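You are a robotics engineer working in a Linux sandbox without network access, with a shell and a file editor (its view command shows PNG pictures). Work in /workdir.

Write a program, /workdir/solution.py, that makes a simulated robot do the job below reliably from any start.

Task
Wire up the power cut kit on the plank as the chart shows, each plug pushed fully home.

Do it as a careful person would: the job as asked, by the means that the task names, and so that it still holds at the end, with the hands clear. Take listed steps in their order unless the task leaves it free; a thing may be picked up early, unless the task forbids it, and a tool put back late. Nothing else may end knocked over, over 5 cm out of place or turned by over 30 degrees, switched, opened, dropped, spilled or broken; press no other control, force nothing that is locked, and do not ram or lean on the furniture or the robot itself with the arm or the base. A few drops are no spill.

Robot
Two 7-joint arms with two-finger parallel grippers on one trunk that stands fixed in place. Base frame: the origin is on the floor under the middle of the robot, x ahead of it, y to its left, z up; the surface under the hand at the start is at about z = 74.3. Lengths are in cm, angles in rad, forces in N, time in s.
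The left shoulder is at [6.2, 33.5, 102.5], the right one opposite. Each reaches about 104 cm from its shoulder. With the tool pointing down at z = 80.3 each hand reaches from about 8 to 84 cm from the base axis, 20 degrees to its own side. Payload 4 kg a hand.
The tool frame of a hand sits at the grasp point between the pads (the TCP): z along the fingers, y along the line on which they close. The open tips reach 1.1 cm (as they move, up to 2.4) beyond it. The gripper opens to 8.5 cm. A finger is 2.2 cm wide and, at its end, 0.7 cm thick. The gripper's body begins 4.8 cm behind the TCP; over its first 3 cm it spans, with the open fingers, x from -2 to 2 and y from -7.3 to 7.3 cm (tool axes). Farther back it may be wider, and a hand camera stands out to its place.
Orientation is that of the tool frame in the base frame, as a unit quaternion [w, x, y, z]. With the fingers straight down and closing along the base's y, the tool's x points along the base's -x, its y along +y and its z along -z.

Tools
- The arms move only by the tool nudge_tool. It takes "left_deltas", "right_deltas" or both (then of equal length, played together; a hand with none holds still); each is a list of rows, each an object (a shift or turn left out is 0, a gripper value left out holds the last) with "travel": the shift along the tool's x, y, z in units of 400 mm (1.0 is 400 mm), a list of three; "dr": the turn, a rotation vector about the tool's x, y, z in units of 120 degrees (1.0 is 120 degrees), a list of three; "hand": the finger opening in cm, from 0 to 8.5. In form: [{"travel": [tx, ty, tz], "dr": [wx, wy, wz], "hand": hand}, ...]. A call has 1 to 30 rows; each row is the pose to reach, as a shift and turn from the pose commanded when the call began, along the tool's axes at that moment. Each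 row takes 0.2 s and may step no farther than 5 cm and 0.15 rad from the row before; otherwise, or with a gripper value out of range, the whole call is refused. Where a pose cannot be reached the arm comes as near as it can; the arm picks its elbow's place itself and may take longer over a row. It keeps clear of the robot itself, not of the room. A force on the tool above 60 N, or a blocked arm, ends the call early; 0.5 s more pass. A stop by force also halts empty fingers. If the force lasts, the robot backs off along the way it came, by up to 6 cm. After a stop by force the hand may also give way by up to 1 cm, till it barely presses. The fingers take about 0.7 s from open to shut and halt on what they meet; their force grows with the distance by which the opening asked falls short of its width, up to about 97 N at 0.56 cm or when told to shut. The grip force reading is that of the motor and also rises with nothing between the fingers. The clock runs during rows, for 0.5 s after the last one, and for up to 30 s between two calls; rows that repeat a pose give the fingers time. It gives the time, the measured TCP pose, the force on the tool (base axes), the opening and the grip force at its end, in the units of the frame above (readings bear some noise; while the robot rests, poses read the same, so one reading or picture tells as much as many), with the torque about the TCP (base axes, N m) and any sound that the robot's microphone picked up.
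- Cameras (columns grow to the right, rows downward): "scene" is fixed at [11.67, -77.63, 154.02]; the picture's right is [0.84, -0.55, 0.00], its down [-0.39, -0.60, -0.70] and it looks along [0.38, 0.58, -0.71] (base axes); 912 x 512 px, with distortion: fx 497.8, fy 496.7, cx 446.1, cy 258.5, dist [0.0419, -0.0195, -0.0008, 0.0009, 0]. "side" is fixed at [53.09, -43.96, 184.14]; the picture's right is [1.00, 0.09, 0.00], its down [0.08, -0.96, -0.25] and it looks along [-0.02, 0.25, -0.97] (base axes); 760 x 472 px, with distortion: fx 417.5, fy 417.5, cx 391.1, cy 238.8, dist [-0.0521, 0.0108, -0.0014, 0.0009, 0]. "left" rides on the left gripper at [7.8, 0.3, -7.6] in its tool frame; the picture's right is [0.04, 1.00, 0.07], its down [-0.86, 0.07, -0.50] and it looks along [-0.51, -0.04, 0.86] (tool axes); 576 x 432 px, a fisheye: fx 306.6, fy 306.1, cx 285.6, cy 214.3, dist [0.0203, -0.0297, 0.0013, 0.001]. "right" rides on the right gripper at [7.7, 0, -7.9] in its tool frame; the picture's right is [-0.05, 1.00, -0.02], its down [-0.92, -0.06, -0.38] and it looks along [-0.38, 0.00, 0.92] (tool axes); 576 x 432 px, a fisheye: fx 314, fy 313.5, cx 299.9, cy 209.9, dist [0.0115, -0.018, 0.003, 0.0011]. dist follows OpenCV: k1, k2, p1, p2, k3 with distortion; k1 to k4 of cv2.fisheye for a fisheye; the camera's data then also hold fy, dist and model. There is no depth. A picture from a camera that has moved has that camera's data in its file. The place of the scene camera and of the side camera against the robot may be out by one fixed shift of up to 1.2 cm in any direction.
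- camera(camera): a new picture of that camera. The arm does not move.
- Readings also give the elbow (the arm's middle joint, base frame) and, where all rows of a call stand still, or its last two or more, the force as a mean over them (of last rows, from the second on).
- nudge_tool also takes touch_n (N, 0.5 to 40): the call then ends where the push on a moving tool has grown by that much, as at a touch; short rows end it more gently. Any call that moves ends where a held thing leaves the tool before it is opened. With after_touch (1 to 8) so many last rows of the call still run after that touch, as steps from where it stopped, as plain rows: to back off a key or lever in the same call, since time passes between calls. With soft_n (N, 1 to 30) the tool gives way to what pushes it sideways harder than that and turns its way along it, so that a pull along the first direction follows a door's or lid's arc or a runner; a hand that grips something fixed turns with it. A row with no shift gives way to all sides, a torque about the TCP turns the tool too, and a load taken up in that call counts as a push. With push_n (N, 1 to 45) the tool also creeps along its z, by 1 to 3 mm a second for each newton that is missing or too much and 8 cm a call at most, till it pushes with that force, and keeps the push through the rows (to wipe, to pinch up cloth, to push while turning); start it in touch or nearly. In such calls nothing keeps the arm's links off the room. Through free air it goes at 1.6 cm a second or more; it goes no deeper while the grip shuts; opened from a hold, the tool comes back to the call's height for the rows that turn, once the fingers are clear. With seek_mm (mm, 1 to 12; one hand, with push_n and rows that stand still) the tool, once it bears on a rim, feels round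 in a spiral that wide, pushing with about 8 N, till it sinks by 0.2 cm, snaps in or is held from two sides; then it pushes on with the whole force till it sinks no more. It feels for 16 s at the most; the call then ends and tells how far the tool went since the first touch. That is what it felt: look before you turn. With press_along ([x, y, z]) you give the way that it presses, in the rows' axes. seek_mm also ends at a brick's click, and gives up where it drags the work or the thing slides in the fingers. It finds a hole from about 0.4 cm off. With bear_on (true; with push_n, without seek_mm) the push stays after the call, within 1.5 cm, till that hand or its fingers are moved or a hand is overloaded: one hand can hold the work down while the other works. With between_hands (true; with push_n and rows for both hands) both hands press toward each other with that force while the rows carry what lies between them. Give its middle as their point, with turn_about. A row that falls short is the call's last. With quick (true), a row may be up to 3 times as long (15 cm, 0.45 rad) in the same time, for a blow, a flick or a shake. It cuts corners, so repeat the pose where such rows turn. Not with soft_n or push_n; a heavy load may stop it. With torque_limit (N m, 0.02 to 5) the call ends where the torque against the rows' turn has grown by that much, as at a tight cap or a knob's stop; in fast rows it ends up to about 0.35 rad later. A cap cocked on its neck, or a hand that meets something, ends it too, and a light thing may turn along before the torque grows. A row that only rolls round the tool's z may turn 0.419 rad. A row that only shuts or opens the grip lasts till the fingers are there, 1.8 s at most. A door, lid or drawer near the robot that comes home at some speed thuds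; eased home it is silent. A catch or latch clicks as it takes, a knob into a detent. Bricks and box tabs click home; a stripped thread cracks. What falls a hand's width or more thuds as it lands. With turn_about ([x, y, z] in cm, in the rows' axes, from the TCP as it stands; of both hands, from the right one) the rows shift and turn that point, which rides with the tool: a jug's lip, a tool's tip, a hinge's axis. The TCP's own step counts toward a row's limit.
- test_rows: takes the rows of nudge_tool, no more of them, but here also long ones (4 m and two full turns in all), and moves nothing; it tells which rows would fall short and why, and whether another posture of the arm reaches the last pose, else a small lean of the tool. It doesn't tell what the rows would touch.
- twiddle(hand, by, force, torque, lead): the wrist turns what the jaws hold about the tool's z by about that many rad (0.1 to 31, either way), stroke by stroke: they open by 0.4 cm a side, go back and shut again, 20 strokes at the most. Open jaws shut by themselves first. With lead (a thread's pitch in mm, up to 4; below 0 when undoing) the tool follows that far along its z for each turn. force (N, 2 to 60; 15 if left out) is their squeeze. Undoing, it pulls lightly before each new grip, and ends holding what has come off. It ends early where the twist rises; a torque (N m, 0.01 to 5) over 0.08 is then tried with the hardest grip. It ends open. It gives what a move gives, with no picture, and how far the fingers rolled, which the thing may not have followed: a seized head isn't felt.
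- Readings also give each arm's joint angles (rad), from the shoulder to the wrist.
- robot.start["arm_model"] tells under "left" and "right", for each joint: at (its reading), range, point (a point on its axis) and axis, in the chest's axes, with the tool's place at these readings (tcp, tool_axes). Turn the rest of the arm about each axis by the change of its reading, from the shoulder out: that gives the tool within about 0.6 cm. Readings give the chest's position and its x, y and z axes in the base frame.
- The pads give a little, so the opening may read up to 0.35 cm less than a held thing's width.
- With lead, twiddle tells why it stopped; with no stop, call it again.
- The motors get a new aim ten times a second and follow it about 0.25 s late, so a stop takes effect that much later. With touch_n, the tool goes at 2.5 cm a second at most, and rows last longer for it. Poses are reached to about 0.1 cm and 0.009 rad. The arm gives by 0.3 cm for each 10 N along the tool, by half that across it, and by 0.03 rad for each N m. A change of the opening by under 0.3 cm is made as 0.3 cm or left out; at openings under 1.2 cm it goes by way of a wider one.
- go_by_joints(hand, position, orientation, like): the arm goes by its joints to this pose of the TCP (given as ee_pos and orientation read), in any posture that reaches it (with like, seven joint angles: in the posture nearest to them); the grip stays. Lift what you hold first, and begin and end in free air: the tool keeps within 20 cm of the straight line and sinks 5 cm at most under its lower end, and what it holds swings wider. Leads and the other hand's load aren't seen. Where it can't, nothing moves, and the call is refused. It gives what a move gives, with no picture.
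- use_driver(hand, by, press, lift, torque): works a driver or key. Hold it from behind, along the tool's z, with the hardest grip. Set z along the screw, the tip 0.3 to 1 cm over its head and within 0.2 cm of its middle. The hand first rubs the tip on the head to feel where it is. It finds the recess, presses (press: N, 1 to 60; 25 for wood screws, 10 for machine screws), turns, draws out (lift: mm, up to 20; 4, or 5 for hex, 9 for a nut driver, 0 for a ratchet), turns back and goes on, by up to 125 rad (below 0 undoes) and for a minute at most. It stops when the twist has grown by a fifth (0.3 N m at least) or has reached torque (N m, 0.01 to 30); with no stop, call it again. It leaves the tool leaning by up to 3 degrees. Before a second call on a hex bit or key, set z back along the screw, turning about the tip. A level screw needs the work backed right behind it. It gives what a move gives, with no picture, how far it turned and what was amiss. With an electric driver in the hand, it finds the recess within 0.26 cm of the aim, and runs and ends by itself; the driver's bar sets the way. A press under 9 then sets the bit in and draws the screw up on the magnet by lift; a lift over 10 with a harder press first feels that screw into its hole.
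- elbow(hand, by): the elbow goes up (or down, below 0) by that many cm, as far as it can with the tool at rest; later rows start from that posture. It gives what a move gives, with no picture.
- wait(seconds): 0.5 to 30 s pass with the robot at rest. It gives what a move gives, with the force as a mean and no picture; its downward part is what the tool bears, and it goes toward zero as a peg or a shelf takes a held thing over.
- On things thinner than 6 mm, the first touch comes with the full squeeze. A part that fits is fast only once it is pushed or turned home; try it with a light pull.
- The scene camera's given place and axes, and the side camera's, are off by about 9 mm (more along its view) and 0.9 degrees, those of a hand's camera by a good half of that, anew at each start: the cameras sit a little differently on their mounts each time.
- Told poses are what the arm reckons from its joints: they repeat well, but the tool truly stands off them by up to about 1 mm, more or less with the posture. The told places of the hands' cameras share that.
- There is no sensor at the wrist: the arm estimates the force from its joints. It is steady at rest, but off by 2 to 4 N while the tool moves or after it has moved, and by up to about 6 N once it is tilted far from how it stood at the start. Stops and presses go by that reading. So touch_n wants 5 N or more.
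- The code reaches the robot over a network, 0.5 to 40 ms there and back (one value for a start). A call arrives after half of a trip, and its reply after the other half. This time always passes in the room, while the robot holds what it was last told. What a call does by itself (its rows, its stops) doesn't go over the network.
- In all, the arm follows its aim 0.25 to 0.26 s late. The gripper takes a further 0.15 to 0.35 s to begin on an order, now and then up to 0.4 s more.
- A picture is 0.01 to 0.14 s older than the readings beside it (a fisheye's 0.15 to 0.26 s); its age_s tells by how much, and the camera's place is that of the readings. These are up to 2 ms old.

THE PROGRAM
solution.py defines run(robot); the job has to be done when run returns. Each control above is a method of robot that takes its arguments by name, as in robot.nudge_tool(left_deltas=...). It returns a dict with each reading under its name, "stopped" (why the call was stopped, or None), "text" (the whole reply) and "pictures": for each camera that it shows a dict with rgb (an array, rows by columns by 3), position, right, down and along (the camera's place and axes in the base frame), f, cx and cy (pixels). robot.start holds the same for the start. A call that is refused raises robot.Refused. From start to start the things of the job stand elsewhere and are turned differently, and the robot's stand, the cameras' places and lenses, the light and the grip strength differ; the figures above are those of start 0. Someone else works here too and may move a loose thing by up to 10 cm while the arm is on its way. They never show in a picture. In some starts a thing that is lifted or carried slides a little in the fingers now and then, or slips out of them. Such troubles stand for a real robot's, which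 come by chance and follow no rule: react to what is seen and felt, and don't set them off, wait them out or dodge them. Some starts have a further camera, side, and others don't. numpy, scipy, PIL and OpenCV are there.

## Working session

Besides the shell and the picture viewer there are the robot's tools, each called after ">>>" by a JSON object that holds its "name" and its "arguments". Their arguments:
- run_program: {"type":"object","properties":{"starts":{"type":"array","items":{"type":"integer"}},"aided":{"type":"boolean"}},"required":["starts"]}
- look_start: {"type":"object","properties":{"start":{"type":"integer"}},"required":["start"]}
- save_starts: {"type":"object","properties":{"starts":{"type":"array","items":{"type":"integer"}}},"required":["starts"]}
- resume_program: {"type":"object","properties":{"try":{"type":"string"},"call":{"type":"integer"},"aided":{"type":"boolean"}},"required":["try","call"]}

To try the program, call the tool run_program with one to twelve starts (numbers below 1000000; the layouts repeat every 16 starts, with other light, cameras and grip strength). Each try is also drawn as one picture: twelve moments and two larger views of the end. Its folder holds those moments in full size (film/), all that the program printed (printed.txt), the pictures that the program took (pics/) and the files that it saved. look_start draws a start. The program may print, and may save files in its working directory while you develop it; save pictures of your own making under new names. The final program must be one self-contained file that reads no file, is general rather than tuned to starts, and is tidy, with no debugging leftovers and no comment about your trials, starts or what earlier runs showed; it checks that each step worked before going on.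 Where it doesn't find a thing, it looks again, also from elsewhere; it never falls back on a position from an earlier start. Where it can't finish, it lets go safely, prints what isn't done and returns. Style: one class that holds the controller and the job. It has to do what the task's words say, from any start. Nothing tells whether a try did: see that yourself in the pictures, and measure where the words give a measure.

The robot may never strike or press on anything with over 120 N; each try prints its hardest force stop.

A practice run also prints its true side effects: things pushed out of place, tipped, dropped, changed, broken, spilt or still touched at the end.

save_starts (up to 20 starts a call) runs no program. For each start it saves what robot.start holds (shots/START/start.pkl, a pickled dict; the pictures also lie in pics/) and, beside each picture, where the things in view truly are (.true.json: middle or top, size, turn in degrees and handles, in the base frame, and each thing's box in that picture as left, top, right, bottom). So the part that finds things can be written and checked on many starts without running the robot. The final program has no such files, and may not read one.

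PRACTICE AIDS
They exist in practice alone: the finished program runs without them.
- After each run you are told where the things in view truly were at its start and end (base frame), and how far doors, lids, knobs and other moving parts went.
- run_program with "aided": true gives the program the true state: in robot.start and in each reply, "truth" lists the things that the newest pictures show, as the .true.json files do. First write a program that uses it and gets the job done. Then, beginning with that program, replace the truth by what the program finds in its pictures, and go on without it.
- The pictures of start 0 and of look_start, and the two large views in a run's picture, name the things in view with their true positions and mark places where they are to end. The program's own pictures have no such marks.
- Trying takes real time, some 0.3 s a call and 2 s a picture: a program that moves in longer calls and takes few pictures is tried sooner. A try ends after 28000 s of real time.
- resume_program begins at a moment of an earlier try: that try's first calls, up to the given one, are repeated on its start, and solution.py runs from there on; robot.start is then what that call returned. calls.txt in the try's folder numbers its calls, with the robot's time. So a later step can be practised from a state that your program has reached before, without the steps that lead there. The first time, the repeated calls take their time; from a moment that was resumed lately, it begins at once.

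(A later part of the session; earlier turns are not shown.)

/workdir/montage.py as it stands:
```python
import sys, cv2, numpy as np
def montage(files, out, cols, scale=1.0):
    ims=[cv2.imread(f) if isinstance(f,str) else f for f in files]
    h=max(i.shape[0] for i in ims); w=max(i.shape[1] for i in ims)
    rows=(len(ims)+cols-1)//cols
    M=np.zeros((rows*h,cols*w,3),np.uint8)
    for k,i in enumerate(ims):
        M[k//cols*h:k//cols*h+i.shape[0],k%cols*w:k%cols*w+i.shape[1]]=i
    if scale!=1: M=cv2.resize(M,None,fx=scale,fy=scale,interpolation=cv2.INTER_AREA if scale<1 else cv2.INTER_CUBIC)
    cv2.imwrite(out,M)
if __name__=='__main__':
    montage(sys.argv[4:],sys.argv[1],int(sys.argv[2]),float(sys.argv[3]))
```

```bash
cd /workdir; ls; wc -l src/*; cat src/00_head.py src/10_geom.py src/20_arms.py
```

```text
cam.py
dev.py
e1.py
e2.py
e3.py
lib0.py
montage.py
pics
runs
shots
solution.py
src
start0
t1.py
t10.py
t2.py
t3.py
t4.py
t5.py
t6.py
t7.py
t8.py
t9.py
v
   64 src/00_head.py
   26 src/10_geom.py
  160 src/20_arms.py
   45 src/30_cam.py
   57 src/40_kit.py
   73 src/45_sock.py
  163 src/50_leads.py
   81 src/collect.py
   35 src/collect1.py
   77 src/collect2.py
   27 src/exp_head.py
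  808 total
"""Wires up the power cut kit: five leads, each from the battery unit to its device.

Lengths are in cm, angles in rad, forces in N.

Kit frame: its origin lies on the table under the battery unit's middle socket, x points into
the sockets, y runs to the left along the plank, z is up.
Hand pose: [x, y, z, heading, lean, roll] in the base frame. At zero angles the fingers point
down with the camera on the +x side; lean swings the fingers toward the heading, roll turns
the hand about the heading.
Plug pose: [x, y, z, heading, pitch, roll] of the middle of the plug's body, tip toward the heading.
"""
import cv2
import numpy as np
from scipy.optimize import least_squares
from scipy.spatial.transform import Rotation

HANDS = ("left", "right")
UP = np.array([0.0, 0.0, 1.0])
DEG = np.pi / 180

# The chart: each lead's two sockets.
CHART = {"red": ("PANEL", "solar panel"), "black": ("RADIO", "radio"),
         "yellow": ("PHONES", "phone dock"), "green": ("LAMP 1", "green lamp"),
         "blue": ("LAMP 2", "blue lamp")}
FLAT_LEADS = ("black", "yellow")
LEAD_TINTS = {"red": (0, 25, 0.45), "yellow": (52, 22, 0.6), "green": (135, 45, 0.25), "blue": (222, 35, 0.45)}
FLAT_BODY, ROUND_BODY = (1.2, 0.83, 0.49), (1.25, 0.6, 0.6)
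CABLE = 0.4
CELL = 0.15
OUTLINE = 60

# The kit's build at its nominal size: each socket's place along the plank, and their height.
SOCKETS = {"solar panel": 37.4, "radio": 23.9, "PANEL": 9.0, "RADIO": 4.5, "PHONES": 0.0,
           "LAMP 1": -4.5, "LAMP 2": -9.0, "phone dock": -19.5, "green lamp": -30.3, "blue lamp": -41.0}
FLAT_SOCKETS = tuple(name for lead in FLAT_LEADS for name in CHART[lead])
SOCKET_HEIGHT = 4.75
TABLE_GUESS = 74.3
PLANK_FRONT, TABLE_FRONT, TABLE_SIDE = -1.8, -30.0, 62.5
LEAN = 30 * DEG
WRIST_LENGTH = 31.0
WRIST_REACH = (27.0, 72.0)
TRAVEL_HEIGHT = 12.0
SIGHT_LINE = 12 * DEG


class KitWirer:
    """The controller of both arms and the job."""

    def __init__(self, robot):
        self.robot = robot
        self.now = robot.start
        self.sounds = []
        self.table = TABLE_GUESS
        self.shoulder, self.aim, self.mount, self.mount_error = {}, {}, {}, {}
        for hand in HANDS:
            model = robot.start["arm_model"][hand]
            self.shoulder[hand] = np.add(model["point"][1], robot.start["chest position"])
            wrist_roll = model["at"][6] * model["axis"][6][2]
            self.aim[hand] = self.measured(hand, near=wrist_roll)
            place, axes = self.aim[hand][:3], self.tool_axes(self.aim[hand])
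            picture = robot.start["pictures"][hand]
            self.mount[hand] = axes.T @ (picture["position"] - place)
            self.mount_error[hand] = np.zeros(6)

    # ------------------------------------------------------------------ geometry

    @staticmethod
    def wrap(angle, near=0.0):
        return (angle - near + np.pi) % (2 * np.pi) - np.pi + near

    @staticmethod
    def grid(*axes):
        return np.stack(np.meshgrid(*axes, indexing="ij"), -1).reshape(-1, len(axes)).astype(float)

    @staticmethod
    def turn(heading, pitch=0.0, roll=0.0):
        """Axes (as columns: ahead, left, up) of something with these angles."""
        (a, b, c), (sa, sb, sc) = np.cos([heading, pitch, roll]), np.sin([heading, pitch, roll])
        return (np.array([[a, -sa, 0], [sa, a, 0], [0, 0, 1]]) @ np.array([[1, 0, 0], [0, c, -sc], [0, sc, c]])
                @ np.array([[b, 0, -sb], [0, 1, 0], [sb, 0, b]]))

    def tool_axes(self, pose):
        return self.turn(*pose[3:]) * [1, -1, -1]

    def to_base(self, points):
        return self.kit_origin + np.asarray(points, float) @ self.turn(self.kit_heading).T

    def to_kit(self, points):
        return (np.asarray(points, float) - self.kit_origin) @ self.turn(self.kit_heading)

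    # ---------------------------------------------------------------------- arms

    def call(self, control, **arguments):
        self.now = getattr(self.robot, control)(**arguments)
        if self.now.get("heard"):
            self.sounds.append(str(self.now["heard"]))
        return self.now

    def measured(self, hand, near=None):
        w, x, y, z = self.now[hand + "_orientation"]
        axes = Rotation.from_quat([x, y, z, w]).as_matrix() * [1, -1, -1]
        heading = self.wrap(np.arctan2(-axes[0, 1], axes[1, 1]), self.aim[hand][3] if near is None else near)
        return np.r_[self.now[hand + "_ee_pos"], heading, np.arctan2(axes[2, 0], axes[2, 2]), np.arcsin(axes[2, 1])]

    def force(self, hand):
        return np.array(self.now[hand + "_force"], float)

    def opening(self, hand):
        return self.now[hand + "_opening"]

    def bearing(self, hand, place):
        way = place[:2] - self.shoulder[hand][:2]
        return np.arctan2(way[1], way[0])

    def rows(self, hand, poses):
        """The poses as rows of nudge_tool."""
        start, axes = self.aim[hand][:3], self.tool_axes(self.aim[hand])
        return [{"travel": (axes.T @ (pose[:3] - start) / 40).tolist(),
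                 "dr": (Rotation.from_matrix(axes.T @ self.tool_axes(pose)).as_rotvec() / (120 * DEG)).tolist()}
                for pose in poses]

    def move(self, hand, *targets, step=4.0, opening=None, **options):
        """Goes through the poses on straight lines. Tells whether it got there without a stop."""
        poses, last = [], self.aim[hand]
        for target in targets:
            way = np.asarray(target, float) - last
            swing = np.hypot(abs(way[3]) + 0.6 * abs(way[4]), np.hypot(way[4], way[5]))
            count = int(np.ceil(max(np.linalg.norm(way[:3]) / step, swing / 0.14, 1)))
            poses += [last + way * (k + 1) / count for k in range(count)]
            last = poses[-1]
        for first in range(0, len(poses), 30):
            part = poses[first:first + 30]
            rows = self.rows(hand, part)
            if opening is not None:
                rows = [dict(row, hand=float(opening)) for row in rows]
            stopped = self.call("nudge_tool", **{hand + "_deltas": rows}, **options)["stopped"]
            self.aim[hand] = part[-1]
            miss = self.measured(hand) - part[-1]
            if stopped or np.linalg.norm(miss[:3]) > 0.6 + 0.07 * np.linalg.norm(self.force(hand)) or np.linalg.norm(miss[3:]) > 0.08:
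                self.aim[hand] = self.measured(hand, near=part[len(part) // 2][3])
                return False
        return True

    def settle(self, hand):
        """Lets the free hand come to rest, and keeps its aim in step with where it is."""
        self.call("wait", seconds=0.7)
        miss = self.measured(hand) - self.aim[hand]
        self.aim[hand] = self.aim[hand] + miss * np.where(np.abs(miss) > [0.12] * 3 + [0.01] * 3, 0.9, 0.3)

    def grip(self, hand, opening):
        self.call("nudge_tool", **{hand + "_deltas": [{"hand": float(opening)}]})
        return self.opening(hand)

    def chain(self, hand, joints):
        """The tool's place and axes at these joint angles, and how each joint moves it."""
        model = self.robot.start["arm_model"][hand]
        axes, shift, points, ways = np.eye(3), np.array(self.now["chest position"], float), [], []
        for point, axis, angle in zip(np.array(model["point"]), np.array(model["axis"]), joints - model["at"]):
            points.append(axes @ point + shift)
            ways.append(axes @ axis)
            turn = cv2.Rodrigues(axis * angle)[0]
            shift, axes = shift + axes @ (point - turn @ point), axes @ turn
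        place = axes @ model["tcp"] + shift
        rates = np.hstack([np.cross(ways, place - points) / 30, ways]).T
        return place, axes @ np.transpose(model["tool_axes"]), rates

    def posture(self, hand, pose):
        """Joint angles with the elbow up that reach the pose with room to spare, or None."""
        model, axes = self.robot.start["arm_model"][hand], self.tool_axes(pose)
        wrist = pose[:3] - WRIST_LENGTH * axes[:, 2]
        if not WRIST_REACH[0] < np.linalg.norm(wrist - self.shoulder[hand]) < WRIST_REACH[1]:
            return None
        bearing = self.bearing(hand, wrist)
        joints = np.array([model["axis"][0][2] * bearing, 0.7, 0, 1.5, 0, 0.9,
                           model["axis"][6][2] * (pose[3] - bearing)])
        for count in range(24):
            place, turned, rates = self.chain(hand, joints)
            miss = np.r_[(pose[:3] - place) / 30, cv2.Rodrigues(axes @ turned.T)[0].ravel()]
            pull = -joints * [0, 0, 0.5, 0, 0.15, 0, 0] * (count < 18)
            change = pull + rates.T @ np.linalg.solve(rates @ rates.T + 1e-3 * np.eye(6), miss - rates @ pull)
            joints = joints + change / max(1.0, np.abs(change).max() / 0.4)
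        low, high = np.transpose(model["range"])
        spare = min((joints - low).min(), (high - joints).min())
        return joints if np.linalg.norm(miss) < 0.01 and spare > 0.08 else None

    def unwound(self, hand, pose):
        """The pose with its heading in the turn that the wrist can make."""
        pose = np.array(pose, float)
        pose[3] = self.wrap(pose[3], self.bearing(hand, pose[:3] - WRIST_LENGTH * self.tool_axes(pose)[:, 2]))
        return pose

    def straighten(self, hand, pose):
        """Takes the empty hand to the pose by its joints, into the posture with the elbow up."""
        joints = self.posture(hand, pose)
        if joints is None:
            return False
        x, y, z, w = Rotation.from_matrix(self.tool_axes(pose)).as_quat()
        try:
            self.call("go_by_joints", hand=hand, position=pose[:3].tolist(), orientation=[w, x, y, z], like=joints.tolist())
        except self.robot.Refused:
            return False
        self.aim[hand] = self.unwound(hand, self.measured(hand)) if self.now["stopped"] else pose.copy()
        return not self.now["stopped"]

    def contorted(self, hand):
        joints = self.posture(hand, self.aim[hand])
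        return joints is None or np.abs(joints - self.now[hand + "_joint angles"]).max() > 1.0

    def rest_pose(self, hand):
        x, y = self.shoulder[hand][:2]
        return np.array([x + 34, y + 8 * np.sign(y), self.table + 34, 0, 0, 0])

    def park(self, hand):
        pose = self.rest_pose(hand)
        if np.abs(self.aim[hand] - pose).max() < 2 and abs(self.aim[hand][3]) < 0.1:
            return
        self.move(hand, *self.over_the_top(hand, pose))
        if self.contorted(hand):
            self.straighten(hand, pose)

    def over_the_top(self, hand, pose):
        """A way for the empty hand to the pose, above the leads."""
        way = [self.aim[hand].copy(), np.array(pose, float)]
        way = [np.r_[end[:2], self.table + TRAVEL_HEIGHT, end[3:]] for end in way if end[2] < self.table + TRAVEL_HEIGHT - 1]
        return way + [pose]

    def travel(self, hand, pose, opening=None):
        """Takes the empty hand to the pose, with the other hand out of its way."""
        self.park(HANDS[hand == "left"])
        for _ in range(2):
            if self.move(hand, *self.over_the_top(hand, pose), step=4.8, opening=opening):
                return True
            self.park(hand)
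        return False

    def looking_at(self, hand, place, target, heading):
        """The hand pose that shows the target to its camera at the place; all in the kit frame."""
        way = np.subtract(target, place) @ self.turn(heading)
        lean = np.arcsin(way[0] / np.linalg.norm(way)) + SIGHT_LINE
        pose = np.r_[self.to_base(place), self.kit_heading + heading, lean, np.arctan2(way[1], -way[2])]
        pose[:3] -= self.tool_axes(pose) @ self.mount[hand]
        return pose

    def look_from(self, hand, place, target, heading=0.0):
        """A list with the picture taken from there, empty if the hand cannot get there."""
        pose = self.looking_at(hand, place, target, heading)
        if self.posture(hand, pose) is None or not self.travel(hand, pose, opening=8.5):
            return []
        return [self.look(hand)]
```

```bash
cd /workdir; cat src/30_cam.py src/40_kit.py src/45_sock.py
```

```text
    # ------------------------------------------------------------------- cameras

    def view_of(self, camera, picture):
        view = dict(picture, camera=camera, told_place=np.array(picture["position"], float))
        view["told_axes"] = Rotation.from_matrix(
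            np.column_stack([picture[key] for key in ("right", "down", "along")])).as_matrix()
        if camera in HANDS:
            view.update(hand_pose=self.measured(camera), opening=self.opening(camera))
        return self.corrected(view, self.mount_error.get(camera, np.zeros(6)))

    @staticmethod
    def corrected(view, error):
        """The view with its camera shifted and turned by the error of its mount."""
        return dict(view, place=view["told_place"] + view["told_axes"] @ error[:3],
                    axes=view["told_axes"] @ cv2.Rodrigues(np.array(error[3:]))[0])

    def look(self, camera):
        if camera in HANDS:
            self.settle(camera)
        return self.view_of(camera, self.robot.camera(camera=camera)["pictures"][camera])

    @staticmethod
    def project(view, points):
        x, y, z = np.moveaxis((np.asarray(points, float) - view["place"]) @ view["axes"], -1, 0)
        k = np.r_[view.get("dist", ()), np.zeros(5)]
        radius = np.hypot(x, y) + 1e-9
        angle = np.arctan2(radius, z)
        if view.get("model") == "fisheye":
            s = angle * angle
            gain = angle * (1 + s * (k[0] + s * (k[1] + s * (k[2] + s * k[3])))) / radius
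            u, v = x * gain, y * gain
        else:
            x, y = x / np.maximum(z, 1e-3), y / np.maximum(z, 1e-3)
            s = x * x + y * y
            gain = 1 + s * (k[0] + s * (k[1] + s * k[4]))
            u = x * gain + 2 * k[2] * x * y + k[3] * (s + 2 * x * x)
            v = y * gain + 2 * k[3] * x * y + k[2] * (s + 2 * y * y)
        pixels = np.stack([u * view["f"] + view["cx"], v * view.get("fy", view["f"]) + view["cy"]], -1)
        return np.where(angle[..., None] < 1.2, pixels, -1000.0)

    def sample(self, view, image, points, outside=0.0):
        """The image's values where the view sees the points (rows x columns x 3)."""
        pixels = self.project(view, points).astype(np.float32)
        return cv2.remap(image, pixels, None, cv2.INTER_LINEAR, borderValue=(outside,) * 4)

    # ------------------------------------------------------------------- the kit

    def kit_colours(self, view):
        """Where the view shows the colours of the kit's devices."""
        rgb = cv2.GaussianBlur(view["rgb"], (0, 0), 1).astype(np.float32)
        table = self.grid(np.linspace(42, 58, 15), np.linspace(-35, 35, 40), [self.table])
        table = self.sample(view, rgb, table[None])[0]
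        table = table[table.min(1) > 0]
        white = np.median(table if len(table) > 20 else rgb.reshape(-1, 3), 0) + 1
        hue, saturation, value = cv2.split(cv2.cvtColor(rgb / white, cv2.COLOR_RGB2HSV))

        def tinted(middle, width, least):
            return (np.abs((hue - middle + 180) % 360 - 180) < width) & (saturation > least)

        masks = {"green": tinted(135, 40, 0.3), "blue": tinted(220, 35, 0.3),
                 "warm": tinted(12, 45, 0.4) & (value > 0.6), "grey": (saturation < 0.2) & (value > 0.55)}
        return {name: cv2.GaussianBlur(mask.astype(np.float32), (0, 0), 2) for name, mask in masks.items()}

    def find_kit(self, views):
        """Places the kit roughly, by the colours of its devices. Tells whether they match."""
        def box(right, left, depth, height):
            return np.r_[self.grid([0], np.linspace(right, left, 3), [2.5, height - 0.5]),
                         self.grid([depth], [right, left], [height])]

        parts = [("green", box(-33, -27.8, 1, 8), 1), ("blue", box(-43.5, -38.3, 1, 8), 1),
                 ("warm", box(-11.3, 11.3, 9, 11), 1), ("warm", box(17, 25.6, 4, 11.5), 0.5),
                 ("grey", box(-22.7, -16.4, 1, 7.7), 0.5), ("grey", box(34.4, 40.3, 1, 7.5), 0.5),
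                 ("grey", self.grid([-2.5], np.linspace(-45, 45, 12), [0]), 1),
                 ("blue", np.r_[self.grid([3.5], [32, 37.5, 43], [11]), self.grid([8], [32, 37.5, 43], [15])], 0.5)]
        colours = [self.kit_colours(view) for view in views]

        def match(poses):
            cos, sin, total = np.cos(poses[:, 2:]), np.sin(poses[:, 2:]), 0
            for name, points, weight in parts:
                x, y, z = 0.975 * points.T
                placed = np.stack(np.broadcast_arrays(poses[:, :1] + cos * x - sin * y,
                                                      poses[:, 1:2] + sin * x + cos * y, self.table + z), -1)
                for view, masks in zip(views, colours):
                    total = total + weight * self.sample(view, masks[name], placed).mean(1)
            return total / len(views) / sum(part[2] for part in parts)

        poses = self.grid(np.arange(54, 86, 2), np.arange(-40, 41, 2), np.arange(-27, 28, 3) * DEG)
        best = poses[match(poses).argmax()]
        poses = best + self.grid(np.linspace(-3, 3, 13), np.linspace(-4, 4, 17), np.linspace(-4, 4, 17) * DEG)
        scores = match(poses)
        x, y, self.kit_heading = poses[scores.argmax()]
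        self.kit_origin = np.array([x, y, self.table])
        return scores.max() > 0.4

    def socket_views(self, hand):
        """Pictures of this hand's half of the sockets, with the camera turned many ways."""
        side, views = 1 if hand == "left" else -1, []
        for distance, along, heading in ((16, 30, 120), (16, 8, 80), (9, 2, 0), (9, 17, 0), (9, 33, 0),
                                         (16, 31, -70), (16, 12, -130)):
            views += self.look_from(hand, (-distance, side * along, 22), (-2, side * along, 4), side * heading * DEG)
        return views


    def socket_marks(self, view, middle, reach):
        """The socket-like marks within reach (along, up) of a place on the devices' fronts.

        Each is (flat or not, match, place on the fronts' plane in the kit frame)."""
        cell = 0.07

        def lattice(width, height):
            return np.meshgrid(*(cell * np.arange(-int(half / cell), int(half / cell) + 1) for half in (width, height)))

        along, up = lattice(reach[0] + 1.3, reach[1] + 0.9)
        points = np.stack([0 * up, along, up], -1) + middle
        value = self.sample(view, view["rgb"].astype(np.float32), self.to_base(points)).max(2)
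        value = cv2.GaussianBlur(value, (0, 0), 0.8)
        marks = []
        for flat in (False, True):
            along, up = lattice(1.25 if flat else 0.95, 0.85)
            shape = (np.abs(along) < 0.68) & (np.abs(up) < 0.27) if flat else np.hypot(along, up) < 0.32
            shape = cv2.GaussianBlur(shape.astype(np.float32), (0, 0), 1.4)
            match = cv2.matchTemplate(value, 1 - shape, cv2.TM_CCOEFF_NORMED)
            peaks = (match > 0.75) & (match == cv2.dilate(match, np.ones((9, 9))))
            for row, column in np.argwhere(peaks[1:-1, 1:-1]) + 1:
                patch = value[row:row + shape.shape[0], column:column + shape.shape[1]]
                if patch[shape > 0.8].mean() > 0.8 * np.median(patch) - 5:
                    continue
                place = points[row + shape.shape[0] // 2, column + shape.shape[1] // 2].copy()
                for axis, (a, b, c) in ((1, match[row, column - 1:column + 2]), (2, match[row - 1:row + 2, column])):
                    place[axis] += cell * (c - a) / (4 * b - 2 * a - 2 * c + 1e-9)
                marks.append((flat, match[row, column], place))
        return [mark for mark in marks
                if not any(other[1] > mark[1] and np.linalg.norm(other[2] - mark[2]) < 0.8 for other in marks)]

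    def fit_sockets(self, views):
        """Fits the kit's place and size and the hand cameras' mounts to the sockets in the views."""
        along = np.array(list(SOCKETS.values()))
        flats = np.array([name in FLAT_SOCKETS for name in SOCKETS])
        marks = [(index, flat, self.project(view, self.to_base(place)))
                 for index, view in enumerate(views)
                 for flat, match, place in self.socket_marks(view, [0, self.to_kit(view["place"])[1], SOCKET_HEIGHT], (22, 6))
                 if match > 0.88]
        if len(marks) < 15:
            return False
        seen_in, seen_flat, pixels = map(np.array, zip(*marks))

        def sockets(state):
            places = np.c_[0 * along, along * state[4], 0 * along] + state[17:].reshape(-1, 3)
            return state[:3] + places @ self.turn(state[3]).T

        def misses(state):
            mounts = dict(zip(HANDS, state[5:17].reshape(2, 6)))
            shown = np.array([self.project(self.corrected(view, mounts[view["camera"]]), sockets(state)) for view in views])
            return shown[seen_in] - pixels[:, None]

        def gaps(state):
            return np.linalg.norm(misses(state), axis=2) + 1e3 * (seen_flat[:, None] != flats)

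        start = np.r_[self.kit_origin + SOCKET_HEIGHT * UP, self.kit_heading, 0.98, np.zeros(12 + 3 * len(along))]
        trials = start + np.pad(self.grid(np.arange(-3, 4), np.arange(-6, 7), [-1, 0, 1]), ((0, 0), (0, len(start) - 3)))
        state = min(trials, key=lambda trial: np.minimum(gaps(trial).min(1), 30).sum())
        slack = np.r_[9, 9, 9, 1, 0.1, ([0.5] * 3 + [0.02] * 3) * 2, [SLACK] * (3 * len(along))]
        for limit in (30, 12, 5, 2.5):
            nearest, kept = gaps(state).argmin(1), np.flatnonzero(gaps(state).min(1) < limit)
            state = least_squares(lambda s: np.r_[misses(s)[kept, nearest[kept]].ravel(), 0.5 * (s - start) / slack],
                                  state, loss="soft_l1", f_scale=limit / 4, x_scale=slack, max_nfev=15).x
        self.dbg = (state, len(marks), len(kept), np.bincount(nearest[kept], minlength=10), np.sqrt((misses(state)[kept, nearest[kept]] ** 2).mean()))
        if len(kept) < 0.7 * len(marks) or len(set(nearest[kept])) < len(SOCKETS):
            return False
        self.scale, self.kit_heading = state[4], state[3]
        self.table = state[2] - SOCKET_HEIGHT * self.scale
        self.kit_origin = np.r_[state[:2], self.table]
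        self.mount_error = dict(zip(HANDS, state[5:17].reshape(2, 6)))
        self.socket = dict(zip(SOCKETS, sockets(state)))
        return True
```

```bash
cd /workdir; cat src/50_leads.py; cat dev.py
```

```text
    # ------------------------------------------------------------- seeing the leads

    def hand_mask(self, view):
        """Where the hand's own fingers, or the lens's rim, hide the room."""
        rows, columns = np.indices(view["rgb"].shape[:2])
        mask = (np.hypot(columns - view["cx"], rows - view["cy"]) > 0.93 * view["f"]).astype(np.uint8)
        pose, half = view["hand_pose"], view["opening"] / 2
        tip = self.finger_reach(view["opening"])
        for side in (-1, 1):
            for x, inner, outer, back, front in ((1.2, half - 0.05, half + 0.9, 4, -0.1), (1.6, half, half + 2.6, 6, 1.6),
                                                 (2.1, 0, half + 3.6, 8, 3.6)):
                box = self.grid([-x, x], side * np.linspace(inner, outer, 4), [tip - back, tip - front])
                pixels = self.project(view, pose[:3] + box @ self.tool_axes(pose).T)
                cv2.fillConvexPoly(mask, cv2.convexHull(pixels[pixels[:, 0] > -999].round().astype(np.int32)), 1)
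        return mask > 0

    @staticmethod
    def finger_reach(opening):
        """How far the fingertips reach beyond the TCP."""
        return 2.4 - 1.3 * (opening / 8.5) ** 2.8

    def table_mask(self, view):
        """Where the view shows the table in front of the plank."""
        mask = np.zeros(view["rgb"].shape[:2], np.uint8)
        tile = self.grid([0, 1], [0, 1], [0]) * [(PLANK_FRONT - TABLE_FRONT) / 7, 5, 0]
        corners = self.grid(TABLE_FRONT + tile[-1, 0] * np.arange(7), np.arange(-TABLE_SIDE, TABLE_SIDE, 5), [0])
        for pixels in self.project(view, self.to_base(corners[:, None] + tile)):
            if pixels.min() > -999:
                cv2.fillConvexPoly(mask, cv2.convexHull(pixels.round().astype(np.int32)), 1)
        return mask > 0

    def against_table(self, view):
        """The picture's colours as multiples of the bare table's colour nearby."""
        rgb = cv2.GaussianBlur(view["rgb"].astype(np.float32), (0, 0), 0.6) + 1
        table = self.table_mask(view) & ~self.hand_mask(view)
        white = np.median(rgb[table] if table.any() else rgb.reshape(-1, 3), 0)
        ratio = rgb / white
        for least in (0.55, 0.85):
            bare = (table & (ratio.min(2) > least) & (ratio.min(2) > 0.85 * ratio.max(2))).astype(np.float32)
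            ratio = rgb * (cv2.blur(bare, (71, 71))[..., None] + 0.01) / (cv2.blur(rgb * bare[..., None], (71, 71)) + 0.01 * white)
        return ratio

    def lead_colours(self, view):
        """How much each pixel looks like each lead, from 0 to about 1, and under "clear" where that can be told."""
        if "leads" not in view:
            hue, saturation, value = cv2.split(cv2.cvtColor(self.against_table(view), cv2.COLOR_RGB2HSV))
            leads = {lead: np.clip((saturation * value - 0.06) / strength, 0, 1) * (np.abs(self.wrap((hue - tint) * DEG)) < width * DEG)
                     for lead, (tint, width, strength) in LEAD_TINTS.items()}
            leads["black"] = np.clip(np.log(0.8 / value) / 0.7, 0, 1.5) * np.clip((0.4 - saturation) / 0.12, 0, 1)
            leads["clear"] = (self.table_mask(view) & ~self.hand_mask(view)).astype(np.float32)
            view["leads"] = leads
        return view["leads"]

    def map_leads(self, views, height=0.6):
        """Top views of the table, one for each lead, with rows along the kit's x and columns along its y."""
        x, y = np.meshgrid(np.arange(TABLE_FRONT - 3, 2, CELL), np.arange(-TABLE_SIDE, TABLE_SIDE, CELL), indexing="ij")
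        points = self.to_base(np.stack([x, y, 0 * x + height], -1))
        sums, total = dict.fromkeys(CHART, 0), 1e-4
        for view in views:
            colours = self.lead_colours(view)
            seen = self.sample(view, np.dstack([colours[name] for name in (*CHART, "clear")]), points)
            weight = seen[..., -1] * (30 / np.linalg.norm(points - view["place"], axis=2)) ** 6
            total = total + weight
            for index, lead in enumerate(CHART):
                sums[lead] = sums[lead] + weight * np.minimum(seen[..., index], 1)
        return {lead: (sums[lead] / total).astype(np.float32) for lead in CHART}

    def on_map(self, chart, points):
        """The top view's values under the points (rows x columns x 3)."""
        cells = (self.to_kit(points)[..., 1::-1] - [-TABLE_SIDE, TABLE_FRONT - 3]) / CELL
        return cv2.remap(chart, cells.astype(np.float32), None, cv2.INTER_LINEAR)

    def best_matches(self, chart, zones, least, apart):
        """Where a pattern of weighted zones fits the top view: (match, x, y, heading), the best first."""
        x, y = np.meshgrid(*[CELL * np.arange(-25, 26)] * 2, indexing="ij")
        headings, matches = np.arange(-180, 180, 7.5) * DEG, []
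        for heading in headings:
            ahead, aside = x * np.cos(heading) + y * np.sin(heading), np.abs(y * np.cos(heading) - x * np.sin(heading))
            pattern = 0
            for back, front, inner, outer, weight in zones:
                inside = np.minimum(np.minimum(ahead - back, front - ahead), np.minimum(aside - inner, outer - aside))
                zone = np.clip(inside / CELL + 0.5, 0, 1)
                pattern = pattern + weight * zone / zone.sum()
            matches.append(cv2.filter2D(chart, -1, pattern.astype(np.float32), borderType=cv2.BORDER_CONSTANT))
        match, heading, found = np.max(matches, 0), headings[np.argmax(matches, 0)], []
        while match.max() > least:
            row, column = np.unravel_index(match.argmax(), match.shape)
            place = self.to_base([TABLE_FRONT - 3 + row * CELL, -TABLE_SIDE + column * CELL, 0])
            found.append((float(match.max()), *place[:2], heading[row, column] + self.kit_heading))
            cv2.circle(match, (int(column), int(row)), int(apart / CELL), 0, -1)
        return found

    def find_plugs(self, chart, lead):
        """The poses of what looks like this lead's plugs on its top view, each with its match."""
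        length, width, height = self.body(lead)
        beyond = 2.5 if lead == "black" else length + 0.35
        zones = [(0.1 - length, length - 0.1, -1, width - 0.05, 0.6), (0.1 - length, length - 0.1, 0.3, width - 0.05, 0.5),
                 (-3.0, -1.5, -1, 0.2, 0.3), (-2.6, -1.6, 0.5, width + 0.3, -0.25),
                 (-length, length, width + 0.3, width + 0.6, -0.3), (beyond, beyond + 1, -1, 0.4, -0.45)]
        plugs = []
        for match, x, y, heading in self.best_matches(chart, zones, 0.7, 1.0):
            pose = np.array([x, y, self.table + height, heading, 0, 0])
            if not any((np.abs((pose - other)[:3] @ self.turn(other[3])) < [2.6, 1.6 * width, 1]).all() for _, other in plugs):
                plugs.append((match, pose))
        return plugs

    def find_cable(self, chart):
        """Poses along the cable on a lead's top view."""
        zones = [(-1.3, 1.3, -1, 0.2, 1), (-1.3, 1.3, 0.5, 0.9, -1)]
        return [np.array([x, y, self.table + CABLE / 2, heading, 0, 0])
                for _, x, y, heading in self.best_matches(chart, zones, 0.4, 1.2)]

    @staticmethod
    def body(lead):
        """Half the length, width and height of the body of this lead's plugs."""
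        return np.array(FLAT_BODY if lead in FLAT_LEADS else ROUND_BODY)

    def body_edges(self, view, lead, pose, reach):
        """Points on the outline of the plug's body, their outward ways in the view, and the edges seen there."""
        half, axes = self.body(lead), self.turn(*pose[3:])
        corners = (self.grid(*[[-1, 1]] * 3)[:, None] * (half - 0.11 * (1 - np.eye(3)))).reshape(-1, 3)
        pixels = self.project(view, pose[:3] + corners @ axes.T)
        ring = cv2.convexHull(pixels.astype(np.float32), returnPoints=False).ravel()
        ring = np.r_[ring, ring[0]]
        sides = np.diff(pixels[ring], axis=0)
        run = np.r_[0, np.cumsum(np.linalg.norm(sides, axis=1) + 1e-6)]
        stops = (np.arange(OUTLINE) + 0.5) / OUTLINE * run[-1]
        points = np.column_stack([np.interp(stops, run, corners[ring, axis]) for axis in range(3)])
        outward = (sides[:, ::-1] * [1, -1] / np.diff(run)[:, None])[np.searchsorted(run, stops) - 1]

        sight = (view["place"] - pose[:3]) @ axes
        depth = np.linspace(-1.5, 1.5, 13)
        ahead, aside, up = np.moveaxis(points[:, None] + depth[:, None] * sight / np.linalg.norm(sight), -1, 0)
        boot = (ahead < 0.2 - half[0]) & (np.hypot(aside, up) < 0.45)
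        tip = (ahead > half[0] - 0.2) & (np.abs(aside) < half[1] - 0.2) & (np.abs(up) < 0.33) & ((depth > 0) | (lead == "black"))

        steps = np.arange(-reach - 1, reach + 1.1, 0.25)
        lines = self.project(view, pose[:3] + points @ axes.T)[:, None] + steps[:, None] * outward[:, None]
        colour, clear = (cv2.remap(self.lead_colours(view)[name], lines.astype(np.float32), None, cv2.INTER_CUBIC)
                         for name in (lead, "clear"))
        drop = (colour[:, :-8] - colour[:, 8:]) * (colour[:, :-8] > 0.5)
        best = (drop * (1 - 0.3 * (steps[4:-4] / reach) ** 2)).argmax(1)
        each = np.arange(OUTLINE)
        wanted = ~(boot | tip).any(1) & (clear[:, 0] > 0.5)
        found = wanted & (drop[each, best] > 0.2) & (best > 0) & (best < drop.shape[1] - 1)
        return points[found], outward[found], lines[each, best + 4][found], wanted.sum()

    def fit_plug(self, views, lead, pose):
        """The plug's pose that fits its outline in the views, and the share of the outline that was seen."""
        start = state = np.r_[pose, 1.0]
        slack = np.array([1, 1, 0.7, 0.5, 0.2, 0.5, 0.02])

        def misses(trial):
            axes = self.turn(*trial[3:6]) * trial[6]
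            return np.concatenate([((self.project(view, trial[:3] + points @ axes.T) - edges) * outward).sum(1)
                                   for view, (points, outward, edges, _) in zip(views, outlines)])

        for reach in (8, 6, 4, 3, 3):
            outlines = [self.body_edges(view, lead, state[:6], reach) for view in views]
            state = least_squares(lambda trial: np.r_[misses(trial), (trial - start) / slack], state,
                                  loss="cauchy", f_scale=reach / 3, x_scale=slack, max_nfev=6).x
        return state[:6], np.exp(-misses(state) ** 2 / 2).sum() / max(sum(outline[3] for outline in outlines), OUTLINE / 2)
import pickle, glob, numpy as np, cv2, types, os
from montage import montage
np.set_printoptions(precision=2,suppress=True,linewidth=200)
src=''.join(open(f).read() for f in sorted(glob.glob('src/[0-9]*.py')))
open('/tmp/sol_dev.py','w').write(src)
exec(compile(src,'/tmp/sol_dev.py','exec'))
def datas():
    return {int(d.split('start')[1].split('/')[0]):d for d in sorted(glob.glob('runs/00[78]_start*/data.pkl'))}
def load(s):
    D=pickle.load(open(datas()[s],'rb'))
    k=KitWirer(types.SimpleNamespace(start=D['robot']))
    k.kit_origin,k.kit_heading=D['kit']
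    return k,D
def bgr(v): return np.ascontiguousarray(v['rgb'][...,::-1])
SLACK=.1
ALL=(0,17,2,19,4,21,6,23,8,25,10,27,12,29,14,31)
def loadfit(s):
    k,D=load(s); f='/tmp/fit%d.pkl'%s
    if not os.path.exists(f):
        k.fit_sockets(D['cal']); k.table=np.median([t['foot_top_z'][0] for t in D['truth'] if t['name'].endswith('plug')]); k.kit_origin[2]=k.table
        pickle.dump({a:getattr(k,a) for a in ('scale','kit_heading','table','kit_origin','mount_error','socket') if hasattr(k,a)},open(f,'wb'))
    k.__dict__.update(pickle.load(open(f,'rb')))
    c=lambda v:k.corrected(v,k.mount_error[v['camera']])
    D['survey']=[c(v) for v in D['survey']]; D['cal']=[c(v) for v in D['cal']]; D['close']=[(t,[c(v) for v in vs]) for t,vs in D['close']]
    return k,D
```

```bash
cd /workdir; cat src/exp_head.py; cat src/collect.py
```

```text
import pickle, time
SLACK=.1
np.set_printoptions(precision=2,suppress=True,linewidth=200)
def run(robot):
    t0=time.time()
    k=KitWirer(robot); D={'truth':robot.start['truth'],'stages':[],'held':[]}
    cl=k.call; LOG=open('log.txt','w'); S=[]
    def log(*a): print(*a,file=LOG,flush=True)
    def call(c,**kw):
        r=cl(c,**kw); h=kw.get('hand') or ('left' if 'left_deltas' in kw else 'right')
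        if c!='wait': log('  ',c[:5],h,k.measured(h),k.force(h),np.array(k.now[h+'_joint angles']),k.opening(h),k.now['clock'],(k.now['stopped'] or '')[:70],k.now.get('heard') or '')
        return r
    k.call=call
    lk=k.look
    def look(c):
        v=lk(c)
        if c in HANDS: v['joints']=k.now[c+'_joint angles']
        return v
    k.look=look
    D['start']=[k.view_of(c,p) for c,p in robot.start['pictures'].items()]
    k.find_kit(D['start']); D['kit']=(k.kit_origin,k.kit_heading); D['robot']={a:b for a,b in robot.start.items()}
    for h in HANDS: k.straighten(h,k.rest_pose(h))
    D['cal']=k.socket_views('left')+k.socket_views('right')
    log(k.fit_sockets(D['cal']),k.dbg[1:],k.table)
    k.table=np.median([t['foot_top_z'][0] for t in D['truth'] if t['name'].endswith('plug')]); k.kit_origin[2]=k.table; log(k.table)
    ahead=k.turn(k.kit_heading)[:,0]

import pickle, time
SLACK=.1
np.set_printoptions(precision=2,suppress=True,linewidth=200)
def run(robot):
    t0=time.time()
    k=KitWirer(robot); D={'truth':robot.start['truth'],'stages':[],'held':[]}
    cl=k.call; LOG=open('log.txt','w'); S=[]
    def log(*a): print(*a,file=LOG,flush=True)
    def call(c,**kw):
        r=cl(c,**kw); h=kw.get('hand') or ('left' if 'left_deltas' in kw else 'right')
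        if c!='wait': log('  ',c[:5],h,k.measured(h),k.force(h),np.array(k.now[h+'_joint angles']),k.opening(h),k.now['clock'],(k.now['stopped'] or '')[:70],k.now.get('heard') or '')
        return r
    k.call=call
    lk=k.look
    def look(c):
        v=lk(c)
        if c in HANDS: v['joints']=k.now[c+'_joint angles']
        return v
    k.look=look
    D['start']=[k.view_of(c,p) for c,p in robot.start['pictures'].items()]
    k.find_kit(D['start']); D['kit']=(k.kit_origin,k.kit_heading); D['robot']={a:b for a,b in robot.start.items()}
    for h in HANDS: k.straighten(h,k.rest_pose(h))
    D['cal']=k.socket_views('left')+k.socket_views('right')
    log(k.fit_sockets(D['cal']),k.dbg[1:],k.table)
    k.table=np.median([t['foot_top_z'][0] for t in D['truth'] if t['name'].endswith('plug')]); k.kit_origin[2]=k.table; log(k.table)
    ahead=k.turn(k.kit_heading)[:,0]

    rng=np.random.default_rng(int(robot.start['left_ee_pos'][0]*100)); R=[]; TR=[]
    def truth(c):
        T=[t for cam in ('scene',h) for t in robot.camera(camera=cam)['truth'] if t['name'].endswith('plug')]; return min(T,key=lambda t:np.linalg.norm(np.array(t['centre'])-c))
    flat=rng.random()<.5
    P=[t for t in D['truth'] if t['name'].endswith('plug')]
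    def free(t):
        c=np.array(t['centre']); return min(sorted(np.linalg.norm(c-o['centre']) for o in P)[1],6)+min(-k.to_kit(c)[0],12)-abs(t['tilt']-90)
    t=max([t for t in P if (t['name'].split()[0] in FLAT_LEADS)==flat],key=free); lead=t['name'].split()[0]; h='left' if lead in('red','black') else 'right'
    hd=np.radians(t['yaw']+90); g=np.r_[np.array(t['centre'])+k.turn(hd)@[-1.3,0,0],hd,LEAN,0]; g[2]=k.table+2.72; g=k.unwound(h,g)
    k.park(h); k.travel(h,g+[0,0,4,0,0,0],opening=2.7 if flat else 2.2); k.settle(h); k.move(h,g,step=.5,touch_n=8); o=k.grip(h,0)
    tipoff=k.tool_axes(np.r_[0,0,0,0,LEAN,0]).T@[3.52,0,-2.22 if flat else -2.12]; K=k.turn(k.kit_heading)
    k.move(h,k.aim[h]+[0,0,6,0,0,0])
    nominal=tipoff.copy(); pitch=0
    for trial,(err,meth) in enumerate([(0,'A'),(0,'B'),(-4,'A'),(-4,'B'),(4,'A'),(4,'B'),(-8,'A'),(-8,'B'),(8,'A'),(8,'B'),(-13,'A'),(-13,'B'),(13,'A'),(13,'B')]):
        name=CHART[lead][0]; s=k.socket[name]; held=trial>0
        def at(d,y=0,z=0,p=0):
            pose=np.r_[s,k.kit_heading,LEAN+p,0]; pose[:3]+=K@[d,y,z]-k.tool_axes(pose)@tipoff; return pose
        def tip():
            m=k.measured(h); return (m[:3]+k.tool_axes(m)@tipoff-s)@K
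        k.move(h,k.aim[h]-np.r_[2*ahead,0,0,0],at(-4),at(-2),step=2); k.settle(h); k.settle(h)
        t=truth(k.aim[h][:3]); m=k.measured(h); pitch=(t['tilt']-90)*DEG; tipoff=k.tool_axes(m).T@(t['centre']+(ahead+pitch*UP)*t['size'][2]/2-m[:3])
        if np.linalg.norm(tipoff-nominal)>1.5: S.append('lost'); break
        p=err*DEG-pitch
        k.move(h,at(-.3,0,0,p)); k.settle(h); f0=k.force(h); k.sounds=[]; c0=k.now['clock']
        F=lambda:(k.force(h)-f0)@K
        st=lambda:' |%.2f,%.1f,%.1f,%.1f:%.0f,%.0f,%.0f'%(*tip(),(k.measured(h)[4]-LEAN-p)/DEG,*F())+(k.now['stopped'] or '')[28:60]
        def press(n,wig=0,up=.35,**kw):
            ax=k.tool_axes(k.measured(h)); ph=np.arange(1,17)*np.pi/4
            rows=[{'dr':(ax.T@K@[0,np.sin(a),.5*np.sin(a/2)]*wig/120).tolist()} for a in ph] if wig else [{}]*(3 if kw else 10)
            k.call('nudge_tool',**{h+'_deltas':rows},push_n=n,press_along=(ax.T@(ahead+up*UP)).tolist(),**(dict(turn_about=tipoff.tolist()) if wig else {}),**kw)
            k.aim[h]=k.measured(h); return st()
        def relax():
            for i in range(3):
                f=F()
                if np.linalg.norm(f)<4: break
                k.aim[h]=k.measured(h); k.move(h,k.aim[h]+np.r_[K@[.05*f[0],.07*f[1],.06*f[2]+.018*f[0]],0,0,0])
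            k.aim[h]=k.measured(h); return st()
        line=press(10,up=.2,seek_mm=6)+relax(); how=''
        if meth=='A':
            for n,w in ((18,3),(28,5),(38,7)):
                if not k.sounds: line+=' A'+press(n,w)+relax(); how='A%d'%n
        elif not k.sounds: line+=press(15)+relax(); how='P'
        k.grip(h,o+.7); k.settle(h); t=truth(k.aim[h][:3]); line+=' released %s %d %d'%((np.array(t['centre'])-s)@K,t['tilt'],t['yaw']+90-k.kit_heading/DEG); tipoff=nominal.copy()
        if not k.sounds:
            k.move(h,at(-2.6),at(-2.6,0,-.9),step=1); k.grip(h,.8); k.settle(h)
            line+=' B%.2f'%k.opening(h); k.move(h,at(-1,0,-.9),step=.3,touch_n=7); line+=st()+press(38)+relax(); how+='B'
            k.grip(h,o+.7); k.settle(h); k.move(h,at(-2.6)); t=truth(k.aim[h][:3]); line+=' then %s %d'%((np.array(t['centre'])-s)@K,t['tilt'])
        log('TRIAL',err,meth,line,k.sounds); S.append('%d%s%s'%(err,how,'' if k.sounds else 'X'))
        k.move(h,at(((np.array(t['centre'])-s)@K)[0]+2.2),step=1); k.settle(h); k.grip(h,0)
        for i in range(14):
            f=F(); k.move(h,k.aim[h]+np.r_[K@[-.5,.05*f[1],.04*f[2]-.15],0,0,0],step=.25)
            if tip()[0]<-.3: break
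    print(lead,S)
```

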